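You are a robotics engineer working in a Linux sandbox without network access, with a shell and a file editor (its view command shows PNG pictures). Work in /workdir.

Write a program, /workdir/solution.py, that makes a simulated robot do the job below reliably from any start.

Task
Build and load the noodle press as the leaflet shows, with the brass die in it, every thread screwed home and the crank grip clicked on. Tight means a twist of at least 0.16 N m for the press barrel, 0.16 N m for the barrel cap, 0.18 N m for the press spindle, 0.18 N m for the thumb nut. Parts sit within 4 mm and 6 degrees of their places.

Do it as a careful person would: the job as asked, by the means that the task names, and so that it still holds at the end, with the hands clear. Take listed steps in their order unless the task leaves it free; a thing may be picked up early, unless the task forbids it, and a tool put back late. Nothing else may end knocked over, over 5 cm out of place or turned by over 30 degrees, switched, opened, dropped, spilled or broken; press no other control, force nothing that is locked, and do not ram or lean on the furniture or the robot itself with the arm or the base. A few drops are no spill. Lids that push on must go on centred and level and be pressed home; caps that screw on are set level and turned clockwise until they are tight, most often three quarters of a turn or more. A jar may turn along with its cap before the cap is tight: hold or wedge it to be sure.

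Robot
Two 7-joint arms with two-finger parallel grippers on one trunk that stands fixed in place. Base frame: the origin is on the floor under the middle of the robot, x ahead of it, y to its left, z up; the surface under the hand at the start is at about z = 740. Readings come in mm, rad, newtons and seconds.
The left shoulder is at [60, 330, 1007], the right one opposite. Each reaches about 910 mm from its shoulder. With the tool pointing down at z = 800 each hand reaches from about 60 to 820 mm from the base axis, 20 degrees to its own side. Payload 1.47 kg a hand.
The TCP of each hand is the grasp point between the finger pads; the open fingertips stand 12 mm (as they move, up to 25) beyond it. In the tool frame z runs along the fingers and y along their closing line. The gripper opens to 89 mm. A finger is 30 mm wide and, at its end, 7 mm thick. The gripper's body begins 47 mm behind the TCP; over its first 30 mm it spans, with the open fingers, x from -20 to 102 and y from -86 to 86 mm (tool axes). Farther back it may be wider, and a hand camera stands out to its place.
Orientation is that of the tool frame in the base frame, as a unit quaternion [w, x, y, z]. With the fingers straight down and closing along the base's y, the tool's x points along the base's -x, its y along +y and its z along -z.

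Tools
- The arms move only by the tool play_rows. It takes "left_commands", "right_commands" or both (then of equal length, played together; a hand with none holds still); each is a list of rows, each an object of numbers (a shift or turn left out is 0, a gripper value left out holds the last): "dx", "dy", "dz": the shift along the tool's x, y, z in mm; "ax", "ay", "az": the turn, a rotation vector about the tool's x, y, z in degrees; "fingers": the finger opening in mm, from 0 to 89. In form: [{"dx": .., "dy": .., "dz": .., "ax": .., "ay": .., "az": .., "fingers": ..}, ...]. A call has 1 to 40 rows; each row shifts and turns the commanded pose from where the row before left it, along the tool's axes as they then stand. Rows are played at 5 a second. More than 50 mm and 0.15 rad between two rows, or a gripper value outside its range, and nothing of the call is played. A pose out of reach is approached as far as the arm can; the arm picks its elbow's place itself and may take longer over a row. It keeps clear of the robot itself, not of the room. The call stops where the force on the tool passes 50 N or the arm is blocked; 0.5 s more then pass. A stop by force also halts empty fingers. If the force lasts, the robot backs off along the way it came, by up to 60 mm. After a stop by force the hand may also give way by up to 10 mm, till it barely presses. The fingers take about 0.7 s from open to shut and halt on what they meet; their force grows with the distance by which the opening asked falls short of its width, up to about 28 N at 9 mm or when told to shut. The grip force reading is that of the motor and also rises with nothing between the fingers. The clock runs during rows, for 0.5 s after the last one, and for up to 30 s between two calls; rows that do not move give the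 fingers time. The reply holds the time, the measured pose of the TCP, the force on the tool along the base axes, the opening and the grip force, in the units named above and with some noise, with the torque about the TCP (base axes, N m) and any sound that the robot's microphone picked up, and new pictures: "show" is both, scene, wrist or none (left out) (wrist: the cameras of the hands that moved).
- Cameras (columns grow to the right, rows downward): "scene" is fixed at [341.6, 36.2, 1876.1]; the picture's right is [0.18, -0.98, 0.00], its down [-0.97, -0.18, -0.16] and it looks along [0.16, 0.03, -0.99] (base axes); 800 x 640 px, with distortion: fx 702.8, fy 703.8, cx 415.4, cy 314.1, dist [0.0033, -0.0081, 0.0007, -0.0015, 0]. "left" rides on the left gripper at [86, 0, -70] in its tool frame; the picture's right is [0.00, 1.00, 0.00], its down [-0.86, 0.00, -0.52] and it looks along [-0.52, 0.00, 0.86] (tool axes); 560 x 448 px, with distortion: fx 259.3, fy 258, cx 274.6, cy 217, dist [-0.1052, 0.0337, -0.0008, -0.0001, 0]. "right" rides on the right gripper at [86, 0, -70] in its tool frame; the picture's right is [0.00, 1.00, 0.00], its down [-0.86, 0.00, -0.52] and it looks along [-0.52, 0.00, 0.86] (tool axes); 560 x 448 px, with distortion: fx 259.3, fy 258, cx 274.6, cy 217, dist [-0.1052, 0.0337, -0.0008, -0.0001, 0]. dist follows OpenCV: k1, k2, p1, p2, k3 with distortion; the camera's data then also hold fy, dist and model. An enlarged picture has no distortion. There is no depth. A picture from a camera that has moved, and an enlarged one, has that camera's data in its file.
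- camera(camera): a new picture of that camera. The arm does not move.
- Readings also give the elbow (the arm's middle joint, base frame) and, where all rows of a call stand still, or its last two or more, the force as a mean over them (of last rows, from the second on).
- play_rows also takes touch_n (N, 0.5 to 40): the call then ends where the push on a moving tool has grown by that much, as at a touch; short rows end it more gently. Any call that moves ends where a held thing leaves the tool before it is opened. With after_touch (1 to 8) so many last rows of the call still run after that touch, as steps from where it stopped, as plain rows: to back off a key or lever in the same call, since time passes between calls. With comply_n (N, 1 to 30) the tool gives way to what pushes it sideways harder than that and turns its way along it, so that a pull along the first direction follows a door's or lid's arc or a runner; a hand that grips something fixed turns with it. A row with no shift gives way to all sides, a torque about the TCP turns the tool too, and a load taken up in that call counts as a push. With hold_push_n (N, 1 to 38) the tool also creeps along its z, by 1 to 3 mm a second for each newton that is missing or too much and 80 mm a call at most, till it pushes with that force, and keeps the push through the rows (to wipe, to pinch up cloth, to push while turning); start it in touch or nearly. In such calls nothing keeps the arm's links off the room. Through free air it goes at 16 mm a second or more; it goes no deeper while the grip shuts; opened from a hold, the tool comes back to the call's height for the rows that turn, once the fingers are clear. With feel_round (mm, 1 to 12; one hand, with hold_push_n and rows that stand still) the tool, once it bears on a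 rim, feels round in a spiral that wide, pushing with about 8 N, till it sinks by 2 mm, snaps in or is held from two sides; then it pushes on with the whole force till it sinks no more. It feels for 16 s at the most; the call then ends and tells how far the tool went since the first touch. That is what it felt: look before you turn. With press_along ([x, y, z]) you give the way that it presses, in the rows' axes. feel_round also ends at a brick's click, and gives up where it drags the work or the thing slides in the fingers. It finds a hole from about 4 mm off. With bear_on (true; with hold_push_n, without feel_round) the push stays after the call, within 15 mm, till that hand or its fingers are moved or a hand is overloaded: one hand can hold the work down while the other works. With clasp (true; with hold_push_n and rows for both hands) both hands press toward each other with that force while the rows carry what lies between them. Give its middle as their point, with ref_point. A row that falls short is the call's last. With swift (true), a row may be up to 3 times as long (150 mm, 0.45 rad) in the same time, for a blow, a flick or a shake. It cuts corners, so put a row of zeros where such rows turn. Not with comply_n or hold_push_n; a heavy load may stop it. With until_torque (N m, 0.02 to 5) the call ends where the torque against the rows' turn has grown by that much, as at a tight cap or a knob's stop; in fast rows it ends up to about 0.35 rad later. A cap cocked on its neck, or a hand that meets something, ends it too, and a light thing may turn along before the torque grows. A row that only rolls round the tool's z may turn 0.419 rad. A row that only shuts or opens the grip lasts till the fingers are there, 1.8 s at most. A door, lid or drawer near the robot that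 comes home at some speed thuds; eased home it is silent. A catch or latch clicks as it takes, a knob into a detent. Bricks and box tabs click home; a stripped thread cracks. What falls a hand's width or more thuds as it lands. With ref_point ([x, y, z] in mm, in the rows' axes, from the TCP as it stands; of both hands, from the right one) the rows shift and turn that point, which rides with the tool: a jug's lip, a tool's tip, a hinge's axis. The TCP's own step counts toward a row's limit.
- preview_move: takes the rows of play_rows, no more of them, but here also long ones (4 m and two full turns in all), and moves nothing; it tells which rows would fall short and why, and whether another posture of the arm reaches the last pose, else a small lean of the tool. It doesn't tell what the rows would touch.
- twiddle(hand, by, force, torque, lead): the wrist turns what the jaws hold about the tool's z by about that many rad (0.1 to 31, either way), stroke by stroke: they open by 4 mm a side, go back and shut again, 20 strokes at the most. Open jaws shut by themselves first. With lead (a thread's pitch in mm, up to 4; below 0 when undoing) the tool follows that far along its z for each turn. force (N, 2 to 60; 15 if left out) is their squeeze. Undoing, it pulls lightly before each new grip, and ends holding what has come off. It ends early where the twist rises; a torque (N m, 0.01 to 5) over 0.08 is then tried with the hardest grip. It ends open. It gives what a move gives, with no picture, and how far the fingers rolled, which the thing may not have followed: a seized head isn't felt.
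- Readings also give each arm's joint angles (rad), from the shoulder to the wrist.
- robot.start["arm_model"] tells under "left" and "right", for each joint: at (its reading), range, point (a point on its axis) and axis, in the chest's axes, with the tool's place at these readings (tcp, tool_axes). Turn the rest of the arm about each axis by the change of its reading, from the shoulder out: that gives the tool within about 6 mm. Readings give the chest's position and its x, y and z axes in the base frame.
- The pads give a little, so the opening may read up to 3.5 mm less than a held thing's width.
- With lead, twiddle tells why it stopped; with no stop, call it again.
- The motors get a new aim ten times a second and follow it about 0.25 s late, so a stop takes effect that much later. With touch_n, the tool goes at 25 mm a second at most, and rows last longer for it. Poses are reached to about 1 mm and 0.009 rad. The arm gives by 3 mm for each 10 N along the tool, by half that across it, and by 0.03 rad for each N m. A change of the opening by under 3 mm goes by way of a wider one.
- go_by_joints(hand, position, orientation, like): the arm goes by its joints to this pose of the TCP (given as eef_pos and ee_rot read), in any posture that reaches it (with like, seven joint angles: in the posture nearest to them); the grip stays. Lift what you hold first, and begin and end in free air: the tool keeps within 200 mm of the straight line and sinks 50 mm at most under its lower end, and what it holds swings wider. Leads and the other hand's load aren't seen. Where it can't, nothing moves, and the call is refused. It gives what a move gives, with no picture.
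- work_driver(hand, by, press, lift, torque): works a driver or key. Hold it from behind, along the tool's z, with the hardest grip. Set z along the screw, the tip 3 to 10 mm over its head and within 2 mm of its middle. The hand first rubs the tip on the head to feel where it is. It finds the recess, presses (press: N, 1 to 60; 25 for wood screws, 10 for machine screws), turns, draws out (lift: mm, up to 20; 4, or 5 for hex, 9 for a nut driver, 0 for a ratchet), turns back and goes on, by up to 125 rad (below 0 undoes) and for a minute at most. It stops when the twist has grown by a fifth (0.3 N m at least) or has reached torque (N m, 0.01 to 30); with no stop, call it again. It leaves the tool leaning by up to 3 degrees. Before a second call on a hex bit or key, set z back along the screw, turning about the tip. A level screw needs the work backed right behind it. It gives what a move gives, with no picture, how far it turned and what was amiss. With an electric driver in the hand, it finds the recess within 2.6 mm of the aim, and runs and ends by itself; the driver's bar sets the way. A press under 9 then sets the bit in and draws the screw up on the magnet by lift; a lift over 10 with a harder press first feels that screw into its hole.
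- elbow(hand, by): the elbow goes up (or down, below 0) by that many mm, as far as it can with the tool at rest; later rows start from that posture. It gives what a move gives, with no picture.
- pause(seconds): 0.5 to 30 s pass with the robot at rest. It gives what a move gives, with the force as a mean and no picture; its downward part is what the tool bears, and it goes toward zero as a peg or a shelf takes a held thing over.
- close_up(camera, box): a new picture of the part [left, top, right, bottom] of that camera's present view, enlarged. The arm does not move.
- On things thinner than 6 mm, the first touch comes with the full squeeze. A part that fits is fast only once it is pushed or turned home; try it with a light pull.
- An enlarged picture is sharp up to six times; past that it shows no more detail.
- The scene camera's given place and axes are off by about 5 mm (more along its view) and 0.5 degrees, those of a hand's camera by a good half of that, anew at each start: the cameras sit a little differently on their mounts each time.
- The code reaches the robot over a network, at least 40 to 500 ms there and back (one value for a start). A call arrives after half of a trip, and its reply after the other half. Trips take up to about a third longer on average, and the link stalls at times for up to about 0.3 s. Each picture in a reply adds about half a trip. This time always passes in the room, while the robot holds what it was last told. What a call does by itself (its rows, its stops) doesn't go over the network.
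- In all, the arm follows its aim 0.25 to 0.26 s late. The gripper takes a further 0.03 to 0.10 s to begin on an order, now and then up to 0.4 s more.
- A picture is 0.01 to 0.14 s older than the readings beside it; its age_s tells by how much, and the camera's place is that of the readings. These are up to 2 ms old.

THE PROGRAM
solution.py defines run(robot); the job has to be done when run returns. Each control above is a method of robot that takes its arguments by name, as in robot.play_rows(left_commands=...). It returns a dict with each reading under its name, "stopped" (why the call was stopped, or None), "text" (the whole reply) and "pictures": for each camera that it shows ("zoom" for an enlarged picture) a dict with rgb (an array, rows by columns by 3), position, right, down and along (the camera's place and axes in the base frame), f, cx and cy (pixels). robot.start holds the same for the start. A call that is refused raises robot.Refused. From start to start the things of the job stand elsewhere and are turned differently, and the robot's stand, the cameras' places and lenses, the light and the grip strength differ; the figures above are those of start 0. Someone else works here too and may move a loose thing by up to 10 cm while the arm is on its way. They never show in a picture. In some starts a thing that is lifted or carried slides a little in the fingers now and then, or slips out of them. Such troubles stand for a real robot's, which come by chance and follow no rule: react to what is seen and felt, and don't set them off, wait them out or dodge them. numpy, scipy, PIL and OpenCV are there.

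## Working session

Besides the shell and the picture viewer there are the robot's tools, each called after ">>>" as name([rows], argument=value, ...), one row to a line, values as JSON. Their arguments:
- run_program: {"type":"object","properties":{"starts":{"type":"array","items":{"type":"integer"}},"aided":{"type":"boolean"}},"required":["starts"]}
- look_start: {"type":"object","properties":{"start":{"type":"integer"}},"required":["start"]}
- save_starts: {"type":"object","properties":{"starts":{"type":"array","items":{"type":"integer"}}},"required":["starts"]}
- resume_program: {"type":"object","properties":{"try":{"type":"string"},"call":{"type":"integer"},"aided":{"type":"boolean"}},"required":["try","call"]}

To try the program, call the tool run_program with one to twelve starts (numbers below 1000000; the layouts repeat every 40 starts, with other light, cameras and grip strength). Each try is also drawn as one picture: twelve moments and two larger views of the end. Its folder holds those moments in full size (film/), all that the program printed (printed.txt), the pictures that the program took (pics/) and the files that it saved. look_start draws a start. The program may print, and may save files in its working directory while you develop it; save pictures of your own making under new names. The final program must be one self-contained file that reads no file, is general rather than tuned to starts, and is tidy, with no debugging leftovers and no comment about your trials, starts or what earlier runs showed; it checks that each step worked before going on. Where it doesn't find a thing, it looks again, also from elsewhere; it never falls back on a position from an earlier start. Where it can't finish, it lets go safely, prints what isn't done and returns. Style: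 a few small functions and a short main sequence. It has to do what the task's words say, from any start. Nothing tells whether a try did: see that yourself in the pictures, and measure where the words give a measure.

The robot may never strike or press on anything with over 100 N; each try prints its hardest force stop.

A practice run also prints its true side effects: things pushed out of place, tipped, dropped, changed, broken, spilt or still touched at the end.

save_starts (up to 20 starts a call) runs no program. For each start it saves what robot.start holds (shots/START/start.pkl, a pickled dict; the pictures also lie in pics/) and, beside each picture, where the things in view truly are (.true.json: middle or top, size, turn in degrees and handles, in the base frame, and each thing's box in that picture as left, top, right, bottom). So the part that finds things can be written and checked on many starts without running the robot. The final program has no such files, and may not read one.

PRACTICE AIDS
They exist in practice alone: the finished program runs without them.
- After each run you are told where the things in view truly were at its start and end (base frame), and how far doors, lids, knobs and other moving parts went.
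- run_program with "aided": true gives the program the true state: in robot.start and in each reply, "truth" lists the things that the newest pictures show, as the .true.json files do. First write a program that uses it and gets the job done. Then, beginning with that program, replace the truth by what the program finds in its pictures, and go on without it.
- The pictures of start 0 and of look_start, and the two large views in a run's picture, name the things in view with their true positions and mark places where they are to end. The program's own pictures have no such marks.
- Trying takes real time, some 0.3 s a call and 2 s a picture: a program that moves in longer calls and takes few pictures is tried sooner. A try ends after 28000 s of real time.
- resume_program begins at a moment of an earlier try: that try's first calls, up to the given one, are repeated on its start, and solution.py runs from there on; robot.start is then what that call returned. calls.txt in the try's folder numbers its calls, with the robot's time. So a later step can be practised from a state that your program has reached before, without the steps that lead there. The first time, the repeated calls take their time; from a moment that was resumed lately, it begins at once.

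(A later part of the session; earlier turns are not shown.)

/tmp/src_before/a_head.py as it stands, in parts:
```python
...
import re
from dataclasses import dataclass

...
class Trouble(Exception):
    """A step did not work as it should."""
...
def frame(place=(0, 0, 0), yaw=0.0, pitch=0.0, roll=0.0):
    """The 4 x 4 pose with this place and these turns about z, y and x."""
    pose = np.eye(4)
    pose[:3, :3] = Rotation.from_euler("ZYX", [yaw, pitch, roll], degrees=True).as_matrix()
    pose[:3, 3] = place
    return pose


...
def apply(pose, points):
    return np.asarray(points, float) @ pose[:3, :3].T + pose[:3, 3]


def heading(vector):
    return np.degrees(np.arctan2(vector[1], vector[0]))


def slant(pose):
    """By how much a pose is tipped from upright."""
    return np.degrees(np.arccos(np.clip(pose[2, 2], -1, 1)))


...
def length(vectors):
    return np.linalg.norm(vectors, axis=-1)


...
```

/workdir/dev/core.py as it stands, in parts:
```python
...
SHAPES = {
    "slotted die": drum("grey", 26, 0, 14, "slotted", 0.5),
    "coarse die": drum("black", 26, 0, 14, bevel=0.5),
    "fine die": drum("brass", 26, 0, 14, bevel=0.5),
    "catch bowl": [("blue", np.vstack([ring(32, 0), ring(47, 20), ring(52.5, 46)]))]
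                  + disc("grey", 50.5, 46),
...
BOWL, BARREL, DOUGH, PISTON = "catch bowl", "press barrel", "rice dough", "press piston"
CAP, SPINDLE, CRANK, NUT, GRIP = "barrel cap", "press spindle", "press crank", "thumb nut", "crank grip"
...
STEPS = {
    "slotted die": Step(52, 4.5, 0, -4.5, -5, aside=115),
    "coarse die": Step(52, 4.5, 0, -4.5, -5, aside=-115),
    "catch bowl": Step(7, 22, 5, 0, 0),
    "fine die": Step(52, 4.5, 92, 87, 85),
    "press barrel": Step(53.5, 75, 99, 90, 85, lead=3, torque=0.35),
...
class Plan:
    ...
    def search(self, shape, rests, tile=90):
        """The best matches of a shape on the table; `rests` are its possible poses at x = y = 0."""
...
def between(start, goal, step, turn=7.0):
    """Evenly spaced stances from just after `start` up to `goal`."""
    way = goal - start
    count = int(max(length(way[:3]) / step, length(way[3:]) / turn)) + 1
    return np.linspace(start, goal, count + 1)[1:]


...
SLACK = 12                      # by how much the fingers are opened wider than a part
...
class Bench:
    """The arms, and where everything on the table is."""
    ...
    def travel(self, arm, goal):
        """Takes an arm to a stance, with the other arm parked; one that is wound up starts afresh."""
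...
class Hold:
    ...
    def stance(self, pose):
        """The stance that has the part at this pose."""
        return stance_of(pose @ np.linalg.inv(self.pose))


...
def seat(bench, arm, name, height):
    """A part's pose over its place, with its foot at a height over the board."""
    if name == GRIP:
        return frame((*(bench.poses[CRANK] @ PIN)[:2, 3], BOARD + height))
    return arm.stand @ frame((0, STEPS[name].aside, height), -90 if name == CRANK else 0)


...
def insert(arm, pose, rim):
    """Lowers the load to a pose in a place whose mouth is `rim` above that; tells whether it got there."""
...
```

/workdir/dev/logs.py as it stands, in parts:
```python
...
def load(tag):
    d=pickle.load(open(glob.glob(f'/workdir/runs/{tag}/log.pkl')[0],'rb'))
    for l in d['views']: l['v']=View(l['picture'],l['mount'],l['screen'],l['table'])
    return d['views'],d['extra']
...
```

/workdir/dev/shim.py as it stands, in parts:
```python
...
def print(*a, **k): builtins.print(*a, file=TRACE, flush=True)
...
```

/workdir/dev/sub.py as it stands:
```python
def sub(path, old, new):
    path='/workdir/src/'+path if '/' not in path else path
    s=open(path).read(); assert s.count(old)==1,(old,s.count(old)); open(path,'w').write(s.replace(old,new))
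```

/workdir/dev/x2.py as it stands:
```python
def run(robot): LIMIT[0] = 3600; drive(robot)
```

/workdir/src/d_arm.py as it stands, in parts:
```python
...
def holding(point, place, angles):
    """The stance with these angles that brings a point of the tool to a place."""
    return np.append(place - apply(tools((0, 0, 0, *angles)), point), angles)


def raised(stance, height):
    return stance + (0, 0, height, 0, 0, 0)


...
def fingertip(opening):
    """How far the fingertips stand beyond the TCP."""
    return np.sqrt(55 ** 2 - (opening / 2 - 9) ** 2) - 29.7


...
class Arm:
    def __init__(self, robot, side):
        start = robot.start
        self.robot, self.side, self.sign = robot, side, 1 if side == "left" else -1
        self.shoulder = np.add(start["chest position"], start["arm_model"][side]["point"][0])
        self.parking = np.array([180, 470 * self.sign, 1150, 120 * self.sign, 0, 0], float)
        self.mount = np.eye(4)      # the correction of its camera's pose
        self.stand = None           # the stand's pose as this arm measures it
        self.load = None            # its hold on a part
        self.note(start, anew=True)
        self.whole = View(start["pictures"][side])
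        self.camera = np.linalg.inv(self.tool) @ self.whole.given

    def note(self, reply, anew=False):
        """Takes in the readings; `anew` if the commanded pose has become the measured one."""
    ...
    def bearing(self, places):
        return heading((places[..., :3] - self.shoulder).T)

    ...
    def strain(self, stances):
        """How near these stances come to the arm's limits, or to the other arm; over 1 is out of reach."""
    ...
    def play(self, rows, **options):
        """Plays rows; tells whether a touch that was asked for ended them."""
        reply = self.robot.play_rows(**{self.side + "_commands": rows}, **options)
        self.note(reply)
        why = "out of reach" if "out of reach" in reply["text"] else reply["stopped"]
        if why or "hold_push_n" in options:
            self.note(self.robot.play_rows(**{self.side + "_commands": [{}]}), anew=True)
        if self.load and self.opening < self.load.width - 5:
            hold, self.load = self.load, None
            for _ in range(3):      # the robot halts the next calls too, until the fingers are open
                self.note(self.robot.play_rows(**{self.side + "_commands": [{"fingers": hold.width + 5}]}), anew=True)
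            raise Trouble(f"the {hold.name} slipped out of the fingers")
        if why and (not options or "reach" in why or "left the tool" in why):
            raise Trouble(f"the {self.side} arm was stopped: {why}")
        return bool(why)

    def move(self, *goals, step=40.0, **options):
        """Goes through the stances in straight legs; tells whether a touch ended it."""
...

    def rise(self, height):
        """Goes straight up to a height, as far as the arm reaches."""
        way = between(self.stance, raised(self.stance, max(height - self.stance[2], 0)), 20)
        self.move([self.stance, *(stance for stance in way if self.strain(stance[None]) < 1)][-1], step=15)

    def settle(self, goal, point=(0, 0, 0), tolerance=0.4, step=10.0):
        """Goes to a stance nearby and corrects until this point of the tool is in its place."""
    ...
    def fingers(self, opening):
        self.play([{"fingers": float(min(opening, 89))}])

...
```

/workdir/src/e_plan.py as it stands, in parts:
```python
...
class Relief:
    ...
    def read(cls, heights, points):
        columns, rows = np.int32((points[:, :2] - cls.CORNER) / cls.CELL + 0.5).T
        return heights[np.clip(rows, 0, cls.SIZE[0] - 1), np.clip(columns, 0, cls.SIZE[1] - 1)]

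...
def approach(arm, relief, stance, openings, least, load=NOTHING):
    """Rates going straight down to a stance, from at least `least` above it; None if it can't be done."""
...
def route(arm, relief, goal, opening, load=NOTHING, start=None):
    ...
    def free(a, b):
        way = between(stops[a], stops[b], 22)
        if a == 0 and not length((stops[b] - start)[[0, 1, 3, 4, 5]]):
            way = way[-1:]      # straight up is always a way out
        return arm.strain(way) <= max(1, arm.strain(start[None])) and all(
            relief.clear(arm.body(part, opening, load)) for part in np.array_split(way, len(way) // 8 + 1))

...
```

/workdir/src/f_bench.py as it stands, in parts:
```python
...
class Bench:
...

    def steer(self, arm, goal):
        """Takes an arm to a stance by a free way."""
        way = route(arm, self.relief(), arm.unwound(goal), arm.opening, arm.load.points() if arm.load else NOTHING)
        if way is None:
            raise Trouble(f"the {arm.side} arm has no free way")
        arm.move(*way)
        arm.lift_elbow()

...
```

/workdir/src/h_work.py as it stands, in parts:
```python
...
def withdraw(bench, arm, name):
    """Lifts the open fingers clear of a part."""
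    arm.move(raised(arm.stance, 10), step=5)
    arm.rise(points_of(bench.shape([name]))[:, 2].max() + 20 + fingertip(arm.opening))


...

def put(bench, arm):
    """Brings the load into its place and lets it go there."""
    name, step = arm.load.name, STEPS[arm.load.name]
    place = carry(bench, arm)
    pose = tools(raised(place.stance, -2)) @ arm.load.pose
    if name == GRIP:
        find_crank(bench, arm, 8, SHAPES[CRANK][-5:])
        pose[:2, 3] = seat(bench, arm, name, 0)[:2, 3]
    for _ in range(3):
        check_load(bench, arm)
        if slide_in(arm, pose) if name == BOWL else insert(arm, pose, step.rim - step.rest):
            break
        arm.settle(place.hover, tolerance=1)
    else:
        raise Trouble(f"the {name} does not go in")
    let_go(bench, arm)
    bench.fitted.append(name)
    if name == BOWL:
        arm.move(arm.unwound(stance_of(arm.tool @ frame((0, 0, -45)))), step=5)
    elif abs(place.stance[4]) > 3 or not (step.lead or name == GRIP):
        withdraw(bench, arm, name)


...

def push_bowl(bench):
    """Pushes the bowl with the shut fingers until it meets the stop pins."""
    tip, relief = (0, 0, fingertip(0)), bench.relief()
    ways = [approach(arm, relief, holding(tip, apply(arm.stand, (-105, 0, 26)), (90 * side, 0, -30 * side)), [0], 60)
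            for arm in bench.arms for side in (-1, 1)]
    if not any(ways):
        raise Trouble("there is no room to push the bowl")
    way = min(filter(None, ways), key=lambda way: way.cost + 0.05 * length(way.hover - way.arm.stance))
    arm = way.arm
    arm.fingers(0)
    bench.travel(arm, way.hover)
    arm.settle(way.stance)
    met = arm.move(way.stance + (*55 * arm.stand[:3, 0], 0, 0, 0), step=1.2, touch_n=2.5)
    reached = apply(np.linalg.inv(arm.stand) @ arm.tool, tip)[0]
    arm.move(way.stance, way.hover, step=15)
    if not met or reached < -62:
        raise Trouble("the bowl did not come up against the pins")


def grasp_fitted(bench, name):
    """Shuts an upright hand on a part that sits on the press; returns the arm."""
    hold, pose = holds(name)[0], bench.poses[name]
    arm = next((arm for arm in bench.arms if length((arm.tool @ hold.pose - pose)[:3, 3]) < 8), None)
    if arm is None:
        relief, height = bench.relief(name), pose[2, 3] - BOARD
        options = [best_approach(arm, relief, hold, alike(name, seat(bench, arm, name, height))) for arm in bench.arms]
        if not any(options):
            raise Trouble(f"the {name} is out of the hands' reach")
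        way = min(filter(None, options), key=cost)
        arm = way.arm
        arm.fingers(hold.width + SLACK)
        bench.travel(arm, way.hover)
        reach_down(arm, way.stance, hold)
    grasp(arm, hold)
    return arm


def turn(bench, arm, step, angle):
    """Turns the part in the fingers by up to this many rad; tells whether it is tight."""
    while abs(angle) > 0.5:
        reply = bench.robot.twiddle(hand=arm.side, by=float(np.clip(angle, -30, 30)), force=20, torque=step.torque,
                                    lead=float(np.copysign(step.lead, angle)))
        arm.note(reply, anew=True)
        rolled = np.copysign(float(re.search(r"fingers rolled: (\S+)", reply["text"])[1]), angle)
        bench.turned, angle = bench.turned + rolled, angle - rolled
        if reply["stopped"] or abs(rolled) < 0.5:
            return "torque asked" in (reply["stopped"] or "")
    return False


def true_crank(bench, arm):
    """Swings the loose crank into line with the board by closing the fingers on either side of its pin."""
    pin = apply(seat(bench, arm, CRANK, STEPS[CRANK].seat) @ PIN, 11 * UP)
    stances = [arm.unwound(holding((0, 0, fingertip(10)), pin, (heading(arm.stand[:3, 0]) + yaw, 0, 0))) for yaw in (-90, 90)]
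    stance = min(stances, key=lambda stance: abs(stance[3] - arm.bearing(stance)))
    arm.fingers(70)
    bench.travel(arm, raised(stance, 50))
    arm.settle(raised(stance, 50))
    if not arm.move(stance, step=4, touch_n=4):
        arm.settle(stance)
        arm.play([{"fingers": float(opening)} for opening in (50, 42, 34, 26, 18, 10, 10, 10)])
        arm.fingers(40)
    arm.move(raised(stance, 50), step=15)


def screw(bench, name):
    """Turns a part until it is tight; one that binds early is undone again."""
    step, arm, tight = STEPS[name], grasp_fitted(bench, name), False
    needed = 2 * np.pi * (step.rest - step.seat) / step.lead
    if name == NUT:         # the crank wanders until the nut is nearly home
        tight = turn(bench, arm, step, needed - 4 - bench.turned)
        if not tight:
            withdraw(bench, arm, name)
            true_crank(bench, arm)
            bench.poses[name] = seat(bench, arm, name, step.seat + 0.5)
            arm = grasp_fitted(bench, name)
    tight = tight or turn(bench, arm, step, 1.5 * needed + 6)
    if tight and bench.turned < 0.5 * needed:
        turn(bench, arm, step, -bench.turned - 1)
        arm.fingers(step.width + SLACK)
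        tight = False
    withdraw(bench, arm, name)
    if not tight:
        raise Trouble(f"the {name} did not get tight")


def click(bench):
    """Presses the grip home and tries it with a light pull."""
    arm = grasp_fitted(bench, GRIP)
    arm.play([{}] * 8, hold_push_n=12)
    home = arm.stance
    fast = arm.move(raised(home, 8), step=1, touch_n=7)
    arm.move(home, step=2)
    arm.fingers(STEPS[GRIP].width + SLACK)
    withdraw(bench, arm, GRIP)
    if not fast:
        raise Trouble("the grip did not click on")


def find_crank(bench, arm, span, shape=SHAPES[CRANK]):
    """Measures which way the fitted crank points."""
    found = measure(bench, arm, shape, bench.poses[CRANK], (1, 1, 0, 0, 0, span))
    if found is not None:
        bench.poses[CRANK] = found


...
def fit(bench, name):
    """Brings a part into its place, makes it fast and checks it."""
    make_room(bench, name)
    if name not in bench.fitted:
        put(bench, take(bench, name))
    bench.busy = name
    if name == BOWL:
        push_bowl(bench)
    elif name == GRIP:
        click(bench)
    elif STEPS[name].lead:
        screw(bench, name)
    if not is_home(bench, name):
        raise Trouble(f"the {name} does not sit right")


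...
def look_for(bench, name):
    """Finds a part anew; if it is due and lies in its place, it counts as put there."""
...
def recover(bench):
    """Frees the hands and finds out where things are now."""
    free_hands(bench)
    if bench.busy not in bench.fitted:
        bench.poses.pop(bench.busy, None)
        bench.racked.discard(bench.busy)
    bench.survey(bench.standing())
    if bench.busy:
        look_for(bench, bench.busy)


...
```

```bash
cd /workdir/dev; cat > /tmp/e.py <<'E'
from sub import sub
sub('a_head.py', "from dataclasses import dataclass", "from dataclasses import dataclass, replace")
sub('e_plan.py', "<= max(1, arm.strain(start[None])) and all(", "<= max(1, arm.strain(start[None]) + 0.01) and all(")
sub('d_arm.py', """        self.load = None            # its hold on a part
""", """        self.load = None            # its hold on a part
        self.heard = []             # the sounds during its moves
""")
sub('d_arm.py', """        self.note(reply)
        why =""", """        self.note(reply)
        self.heard += re.findall("heard: (.*)", reply["text"])
        why =""")
sub('d_arm.py', """    def rise(self, height):""", """    def unwind(self):
        \"\"\"Rolls the hand back from the end of the wrist's range.\"\"\"
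        excess = self.stance[3] - self.bearing(self.stance)
        self.move(self.stance - (0, 0, 0, excess - np.clip(excess, -130, 130), 0, 0))

    def rise(self, height):""")
sub('h_work.py', """def put(bench, arm):""", """def click(arm):
    \"\"\"Presses the grip home; tells whether it was heard to snap on, or else resists a light pull.\"\"\"
    arm.move(raised(arm.stance, -8), step=1, touch_n=10)
    return "snap" in str(arm.heard) or arm.move(raised(arm.stance, 4), step=0.4, touch_n=2.5)


def put(bench, arm):""")
sub('h_work.py', """        pose[:2, 3] = seat(bench, arm, name, 0)[:2, 3]
""", """        pose[:2, 3], arm.heard = seat(bench, arm, name, 0)[:2, 3], []
""")
sub('h_work.py', """        raise Trouble(f"the {name} does not go in")
""", """        raise Trouble(f"the {name} does not go in")
    if name == GRIP and not click(arm):
        raise Trouble("the grip did not click on")
""")
sub('h_work.py', "or not (step.lead or name == GRIP):", "or not step.lead:")
s = open('../src/h_work.py').read()
a, b = s.index('def push_bowl'), s.index('def grasp_fitted')
s = s[:a] + '''def push(bench, direction, distance):
    """Pushes the bowl toward the pins with the shut fingers, from this far off; tells whether it came up to them."""
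    tip, relief, ways = (0, 0, fingertip(0)), bench.relief(), []
    for arm, side in itertools.product(bench.arms, (-1, 1)):
        start = apply(arm.stand @ frame(yaw=direction), (-distance, 0, 26))
        ways.append(approach(arm, relief, holding(tip, start, (direction + 90 * side, 0, -30 * side)), [0], 60))
    if not any(ways):
        return False
    way = min(filter(None, ways), key=lambda way: way.cost + 0.05 * length(way.hover - way.arm.stance))
    arm, line = way.arm, way.arm.stand @ frame(yaw=direction)
    arm.fingers(0)
    bench.travel(arm, way.hover)
    arm.settle(way.stance)
    met = arm.move(way.stance + (*(distance - 45) * line[:3, 0], 0, 0, 0), step=1.2, touch_n=2.5)
    reached = apply(np.linalg.inv(line) @ arm.tool, tip)[0]
    arm.move(way.stance, way.hover, step=15)
    return met and reached > -62


def push_bowl(bench):
    """Pushes the bowl straight in, then slantwise from either side, which centres it between the pins."""
    if not push(bench, 0, 105):
        raise Trouble("the bowl did not come up against the pins")
    for direction in (-22, 22):
        push(bench, direction, 75)


''' + s[b:]
a, b = s.index('def click(bench)'), s.index('def find_crank')
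s = s[:a] + s[b:]
open('../src/h_work.py', 'w').write(s)
sub('h_work.py', """    elif name == GRIP:
        click(bench)
""", "")
E
python /tmp/e.py; sed -n '/^def grasp_fitted/,/^def look_for/p' ../src/h_work.py | head -5
```

```text
def grasp_fitted(bench, name):
    """Shuts an upright hand on a part that sits on the press; returns the arm."""
    hold, pose = holds(name)[0], bench.poses[name]
    arm = next((arm for arm in bench.arms if length((arm.tool @ hold.pose - pose)[:3, 3]) < 8), None)
    if arm is None:Traceback (most recent call last):
  File "/tmp/e.py", line 1, in <module>
    from sub import sub
ModuleNotFoundError: No module named 'sub'
```

```bash
cd /workdir/dev; PYTHONPATH=. python /tmp/e.py; cat > /tmp/e2.py <<'E'
from sub import sub
sub('h_work.py', """        raise Trouble("the bowl did not come up against the pins")
""", """        raise Trouble("the bowl did not come up against the pins")
    bench.poses[BOWL] = bench.poses["stand"]
""")
s = open('../src/h_work.py').read()
a, b = s.index('def turn(bench'), s.index('def true_crank')
s = s[:a] + '''def turn(bench, arm, step, angle):
    """Turns the part in the fingers by up to this many rad, and opens them; tells whether it is tight."""
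    why = ""
    while abs(angle) > 0.5 and not why:
        reply = bench.robot.twiddle(hand=arm.side, by=float(np.clip(angle, -30, 30)), force=20, torque=step.torque,
                                    lead=float(np.copysign(step.lead, angle)))
        arm.note(reply, anew=True)
        rolled = np.copysign(float(re.search(r"fingers rolled: (\\S+)", reply["text"])[1]), angle)
        bench.turned, angle = bench.turned + rolled, angle - rolled
        why = reply["stopped"] or "no headway" * (abs(rolled) < 0.5)
    if arm.opening < step.width + 5:
        arm.fingers(step.width + SLACK)
    arm.unwind()
    return "torque asked" in why


''' + s[b:]
a, b = s.index('def screw(bench'), s.index('def find_crank')
s = s[:a] + '''def screw(bench, name):
    """Turns a part until it is tight; one that binds early is undone again."""
    step, arm, tight = STEPS[name], grasp_fitted(bench, name), False
    needed = 2 * np.pi * (step.rest - step.seat) / step.lead
    if name == NUT:         # the crank wanders until the nut is nearly home
        tight = turn(bench, arm, step, needed - 4 - bench.turned)
        if not tight:
            withdraw(bench, arm, name)
            true_crank(bench, arm)
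            bench.poses[name] = seat(bench, arm, name, step.seat + 0.5)
            arm = grasp_fitted(bench, name)
    tight = tight or turn(bench, arm, step, 1.5 * needed + 6)
    if tight and bench.turned < 0.5 * needed:
        turn(bench, arm, step, -bench.turned - 1)
        tight = False
    if tight and name == SPINDLE:       # right up to its stop, or the nut would turn it on, and the crank with it
        turn(bench, arm, replace(step, torque=0.42), 0.6)
    withdraw(bench, arm, name)
    if not tight:
        raise Trouble(f"the {name} did not get tight")


''' + s[b:]
open('../src/h_work.py', 'w').write(s)
E
PYTHONPATH=. python /tmp/e2.py; sed -n '/^def true_crank/,/^def free_hands/p' ../src/h_work.py
```

```text
def true_crank(bench, arm):
    """Swings the loose crank into line with the board by closing the fingers on either side of its pin."""
    pin = apply(seat(bench, arm, CRANK, STEPS[CRANK].seat) @ PIN, 11 * UP)
    stances = [arm.unwound(holding((0, 0, fingertip(10)), pin, (heading(arm.stand[:3, 0]) + yaw, 0, 0))) for yaw in (-90, 90)]
    stance = min(stances, key=lambda stance: abs(stance[3] - arm.bearing(stance)))
    arm.fingers(70)
    bench.travel(arm, raised(stance, 50))
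    arm.settle(raised(stance, 50))
    if not arm.move(stance, step=4, touch_n=4):
        arm.settle(stance)
        arm.play([{"fingers": float(opening)} for opening in (50, 42, 34, 26, 18, 10, 10, 10)])
        arm.fingers(40)
    arm.move(raised(stance, 50), step=15)


def screw(bench, name):
    """Turns a part until it is tight; one that binds early is undone again."""
    step, arm, tight = STEPS[name], grasp_fitted(bench, name), False
    needed = 2 * np.pi * (step.rest - step.seat) / step.lead
    if name == NUT:         # the crank wanders until the nut is nearly home
        tight = turn(bench, arm, step, needed - 4 - bench.turned)
        if not tight:
            withdraw(bench, arm, name)
            true_crank(bench, arm)
            bench.poses[name] = seat(bench, arm, name, step.seat + 0.5)
            arm = grasp_fitted(bench, name)
    tight = tight or turn(bench, arm, step, 1.5 * needed + 6)
    if tight and bench.turned < 0.5 * needed:
        turn(bench, arm, step, -bench.turned - 1)
        tight = False
    if tight and name == SPINDLE:       # right up to its stop, or the nut would turn it on, and the crank with it
        turn(bench, arm, replace(step, torque=0.42), 0.6)
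    withdraw(bench, arm, name)
    if not tight:
        raise Trouble(f"the {name} did not get tight")


def find_crank(bench, arm, span, shape=SHAPES[CRANK]):
    """Measures which way the fitted crank points."""
    found = measure(bench, arm, shape, bench.poses[CRANK], (1, 1, 0, 0, 0, span))
    if found is not None:
        bench.poses[CRANK] = found


def is_home(bench, name):
    """Looks straight down on a part's place and tells whether the part sits there."""
    shape = SHAPES[name]
    arm = min(bench.arms, key=lambda arm: length(arm.tool[:3, 3] - arm.stand[:3, 3]))
    pose = seat(bench, arm, name, STEPS[name].seat)
    bench.face(arm, apply(pose, 2 * middle(shape)[2] * UP), (86, 0, 100), 0)
    bench.poses[name] = pose
    if name == DOUGH:       # in the barrel's shade it has no colour, but it hides the brass die
        shape, die = [("shade", points) for _, points in shape], apply(pose, ring(10, 0))
        _, green, blue = np.median(arm.view(die).colours(die), 0)
        if blue < 0.3 * green + 3:
            return False
    found = measure(bench, arm, shape, pose, (5, 5, 0, 0, 0, 6 * (name == CRANK)))
    if name == NUT:
        find_crank(bench, arm, 30)
    return found is not None and length((found - pose)[:2, 3]) < (6 if name == DOUGH else 3.5)


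def fit(bench, name):
    """Brings a part into its place, makes it fast and checks it."""
    make_room(bench, name)
    if name not in bench.fitted:
        put(bench, take(bench, name))
    bench.busy = name
    if name == BOWL:
        push_bowl(bench)
    elif STEPS[name].lead:
        screw(bench, name)
    if not is_home(bench, name):
        raise Trouble(f"the {name} does not sit right")


# ---------------------------------------------------------------- when things go wrong

def look_for(bench, name):
    """Finds a part anew; if it is due and lies in its place, it counts as put there."""
    step, arm = STEPS[name], bench.arms[0]
    bench.fitted = [other for other in bench.fitted if other != name]
    bench.racked.discard(name)
    due = list(STEPS).index(name) == len(bench.fitted)
    if due and name in (DOUGH, PISTON) and is_home(bench, name):
        return bench.fitted.append(name)
    bench.poses.pop(name, None)
    home = [seat(bench, arm, name, step.seat)] if due else []
    bench.poses[name] = pose = bench.find(name, home)
    if due and name != CRANK and slant(pose) < 5:
        x, y, z = (pose - home[0])[:3, 3]
        near = -40 < x < 5 and abs(y) < 8 if name == BOWL else np.hypot(x, y) < 2.5
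        if near and -2.5 < z < step.rest - step.seat + 2.5:
            bench.fitted.append(name)


def free_hands(bench):
```

```bash
cd /workdir/dev; cat > /tmp/e2.py <<'E'
from sub import sub
sub('a_head.py', "from dataclasses import dataclass, replace", "from dataclasses import dataclass")
sub('h_work.py', """    if tight and name == SPINDLE:       # right up to its stop, or the nut would turn it on, and the crank with it
        turn(bench, arm, replace(step, torque=0.42), 0.6)
""", """    if tight and name in (SPINDLE, NUT):
        snug(arm, step)
""")
sub('h_work.py', """def true_crank(bench, arm):
    \"\"\"Swings the loose crank into""", """def snug(arm, step):
    \"\"\"Eases the spindle right up to its stop: any play that is left would turn the crank out of line.\"\"\"
    arm.fingers(0)
    arm.move(*between(arm.stance, arm.stance - (0, 0, 0, 16, 0, 0), 1, turn=2), until_torque=0.4)
    arm.fingers(step.width + SLACK)


def true_crank(bench, arm):
    \"\"\"Swings the crank into""")
sub('h_work.py', """def is_home(bench, name):
    \"\"\"Looks straight down on a part's place and tells whether the part sits there.\"\"\"
    shape = SHAPES[name]
    arm = min(bench.arms, key=lambda arm: length(arm.tool[:3, 3] - arm.stand[:3, 3]))
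""", """def check_crank(bench):
    \"\"\"Measures which way the clamped crank points; one that went a little too far round is swung back.\"\"\"
    arm = bench.at_press()
    find_crank(bench, arm, 30)
    aim = seat(bench, arm, CRANK, STEPS[CRANK].seat)
    if 3 < heading(aim[:3, 0]) - heading(bench.poses[CRANK][:3, 0]) < 12:
        true_crank(bench, arm)
        bench.poses[CRANK] = aim


def is_home(bench, name):
    \"\"\"Looks straight down on a part's place and tells whether the part sits there.\"\"\"
    shape, arm = SHAPES[name], bench.at_press()
""")
sub('h_work.py', """    if name == NUT:
        find_crank(bench, arm, 30)
    return found is not None and length((found - pose)[:2, 3]) < (6 if name == DOUGH else 3.5)
""", """    return found is not None and length((found - pose)[:2, 3]) < {DOUGH: 6, BOWL: 4.5}.get(name, 3.5)
""")
sub('h_work.py', """        raise Trouble(f"the {name} does not sit right")
""", """        raise Trouble(f"the {name} does not sit right")
    if name == NUT:
        check_crank(bench)
""")
sub('f_bench.py', """    def steer(self, arm, goal):""", """    def at_press(self):
        return min(self.arms, key=lambda arm: length(arm.tool[:3, 3] - arm.stand[:3, 3]))

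    def steer(self, arm, goal):""")
sub('h_work.py', """    if due and name != CRANK and slant(pose) < 5:""", """    if due and name not in (CRANK, GRIP) and slant(pose) < 5:""")
sub('h_work.py', """    if bench.busy:
        look_for(bench, bench.busy)
""", """    if bench.busy and not (bench.busy == BOWL and BOWL in bench.fitted):
        look_for(bench, bench.busy)
""")
E
PYTHONPATH=. python /tmp/e2.py; grep -n "'click'" shim.py; sed -n 100,112p ../runs/036_start215/trace.txt | cut -c1-200;  grep -A14 "^!! the press barrel slipped" ../runs/036_start215/trace.txt | cut -c1-200
```

```text
81:for _n in ('take', 'insert', 'screw', 'push_bowl', 'recover', 'click', 'set_down', 'look_for', 'true_crank'):
insert t1277 r2154 #544 right [ 565.   -0. 1113.   30.    0.    0.]
   [547 t1284] play_ro touch_n=4 [565.1, 0.2, 1047.8] F [-1.0, -1.8, 0.5] 25.2 stopped in row 11 (right hand): TOUCH; the commanded pose now lies on the row's line, as far along as 
  inserted True [564.8  -0.2 959.8] aim [565.1  -0.3 960. ] J [ 0.5  0.5  0.2  1.2 -0.1  1.5  0.1]
screw t1286 r2168 #549 press spindle
   [551 t1349] twiddle by=30.0 [564.8, 0.0, 1036.1] F [0.3, 0.5, -0.1] 38.5 fingers rolled: 18.5 | strokes: 7
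   [552 t1383] twiddle by=15.774333882308142 [564.6, -0.1, 1035.7] F [0.1, -0.5, -0.3] 39.1 fingers rolled: 3.211 | strokes: 4 | stopped: the twist at the wrist rose to the torque asked for
 see#71 t1389 is_home press spindle q0.71 mid[ 565.5   -0.5 1001.2] yaw0 change[ 0.4 -0.2] T[565, 0, 1001] yaw-153 tilt0 z[948, 1055]
take t1389 r2319 #557 press crank
 see#73 t1410 take press crank q0.64 mid[376.   91.2 759.5] yaw-44 change[ 0.2 -0.   0.7] T[376, 91, 759] yaw-44 tilt0 z[740, 779]
  took left [352. 115. 823. -44.   0.   0.] 21.6 J [ 0.6 -0.1  0.   2.6 -0.   0.6 -0.1]
 see#74 t1431 check_load press crank q0.39 mid[ 564.1  -33.8 1094.9] yaw-90 change[-7.7] T[564, -36, 1103] yaw-90 tilt5 z[1079, 1126]
insert t1431 r2368 #581 left [ 564.    1. 1113.  -90.    0.    0.]
  inserted True [ 564.5    1.1 1026.7] aim [ 564.5    0.5 1028. ] J [ 0.6  0.5 -0.   1.1  0.   1.5 -1. ]
!! the press barrel slipped out of the fingers
Trying again, because the press barrel slipped out of the fingers.
recover t543 r1047 #268
look_for t549 r1089 #271 press barrel
 locate#37 t605 press barrel q0.50 from[690. 230. 771.] mid[693.3 228.9 768.7] slant96 (29s) T[693, 229, 772] yaw69 tilt95 z[718, 825]
take t605 r1224 #284 press barrel
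 see#39 t653 take press barrel q0.35 mid[689.1 229.9 768.7] yaw154 change[-4.2  1.  -0.1] T[693, 229, 772] yaw69 tilt95 z[718, 825]
  took left [690. 229. 851. -26.  -6.   0.] 53.5 J [ 0.2  0.8 -0.   1.2 -0.   1.2 -0.3]
set_down t669 r1296 #303 left [690. 229. 851. -26.  -6.   0.]
look_for t690 r1321 #311 press barrel
 locate#43 t736 press barrel q0.53 from[ 295. -162.  793.] mid[ 294.  -157.8  792.1] slant0 (12s) T[294, -157, 792] yaw1 tilt0 z[740, 845]
take t736 r1404 #325 press barrel
 see#45 t773 take press barrel q0.46 mid[ 293.5 -157.6  792.5] yaw-15 change[ 0.7 -0.9] T[294, -157, 792] yaw1 tilt0 z[740, 845]
   [343 t786] play_ro [293.9, -156.3, 887.5] F [0.5, -0.4, -0.1] 0.2 stopped in row 3 (left hand): the held thing left the tool
!! the press barrel slipped out of the fingers
Trying again, because the press barrel slipped out of the fingers.
recover t791 r1465 #347
look_for t799 r1494 #350 press barrel
 locate#50 t852 press barrel q0.50 from[ 293. -158.  793.] mid[ 294.  -155.2  792. ] slant0 (11s) T[294, -155, 792] yaw2 tilt0 z[740, 845]
take t852 r1592 #362 press barrel
 see#52 t891 take press barrel q0.46 mid[ 293.5 -155.   792.5] yaw59 change[ 0.7 -1. ] T[294, -155, 792] yaw2 tilt0 z[740, 845]
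  took left [ 293. -155.  886.  -61.    0.    0.] 53.6 J [ 1.1  0.3  0.1  1.9 -0.   1.   0.1]
 see#53 t910 check_load press barrel q0.55 mid[564.5   1.5 952.6] yaw-30 change[3.] T[565, 1, 952] yaw33 tilt0 z[900, 1005]
insert t910 r1668 #386 left [565.   0. 998. -30.   0.   0.]
   [394 t924] play_ro touch_n=4 [564.8, 0.4, 948.2] F [0.5, 0.4, -2.4] 53.6 stopped in row 13 (left hand): TOUCH; the commanded pose now lies on the row's line, as far along as t
  inserted True [564.3  -0.2 850.2] aim [564.5   0.5 850. ] J [ 0.7  0.5 -0.2  1.5  0.1  1.2 -0. ]
screw t926 r1688 #396 press barrel
   [398 t973] twiddle by=21.707963267948966 [565.2, -0.0, 944.0] F [-0.5, -0.2, -0.1] 67.7 fingers rolled: 9.32 | strokes: 6 | stopped: the twist at the wrist rose to the torque asked for
 see#54 t980 is_home press barrel q0.51 mid[563.9   0.5 897.5] yaw-0 change[-0.5  0. ] T[565, 0, 898] yaw-147 tilt0 z[845, 950]
```

```bash
cd /workdir/dev; cat > /tmp/e2.py <<'E'
from sub import sub
sub('h_work.py', "    if name == NUT:         # the crank wanders until the nut is nearly home", "    if name == NUT and bench.turned < needed - 3:       # the crank wanders until the nut is nearly home")
E
PYTHONPATH=. python /tmp/e2.py; sed -i "s/'true_crank'):/'true_crank', 'snug', 'push'):/" shim.py; cd ..; cat dev/build.sh; bash dev/build.sh dev/shim.py dev/x2.py; python -m pyflakes dev/core.py 2>&1 | head; python - <<'E'
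import sys; sys.path.insert(0,'dev')
from core import *
import pickle
class R:
    start=pickle.load(open('shots/216/start.pkl','rb'))
b=Bench(R())
tip=(0,0,fingertip(0))
for sx,sy in ((515,0),(565,100),(565,-100),(515,-100),(515,100)):
    b.poses={'stand':frame((sx,sy,760))}; b.poses[BOWL]=b.poses['stand']
    for n in ('slotted die','coarse die'): b.poses[n]=b.poses['stand']@frame((0,STEPS[n].aside,-5))
    relief=b.relief(); out=[]
    for d in (-22,22):
        for arm in b.arms:
            for side in (-1,1):
                w=approach(arm,relief,holding(tip,apply(b.poses['stand']@frame(yaw=d),(-75,0,26)),(d+90*side,0,-30*side)),[0],60)
                out.append(w and round(w.cost))
    print(sx,sy,out)
E
```

```text
#!/bin/bash
# build.sh [extra files]: concatenates src/*.py into dev/core.py and solution.py (+ extras)
cd /workdir; cat src/[a-z]_*.py > dev/core.py; cat dev/core.py "$@" > solution.py
python3.13: No module named pyflakes
515 0 [54, 55, None, 53, 53, None, 55, 54]
565 100 [54, 55, None, 52, 53, None, 55, 54]
565 -100 [54, 55, None, 53, 52, None, 55, 54]
515 -100 [54, 55, None, 53, 52, None, 57, 57]
515 100 [57, 57, None, 52, 53, None, 55, 54]
```

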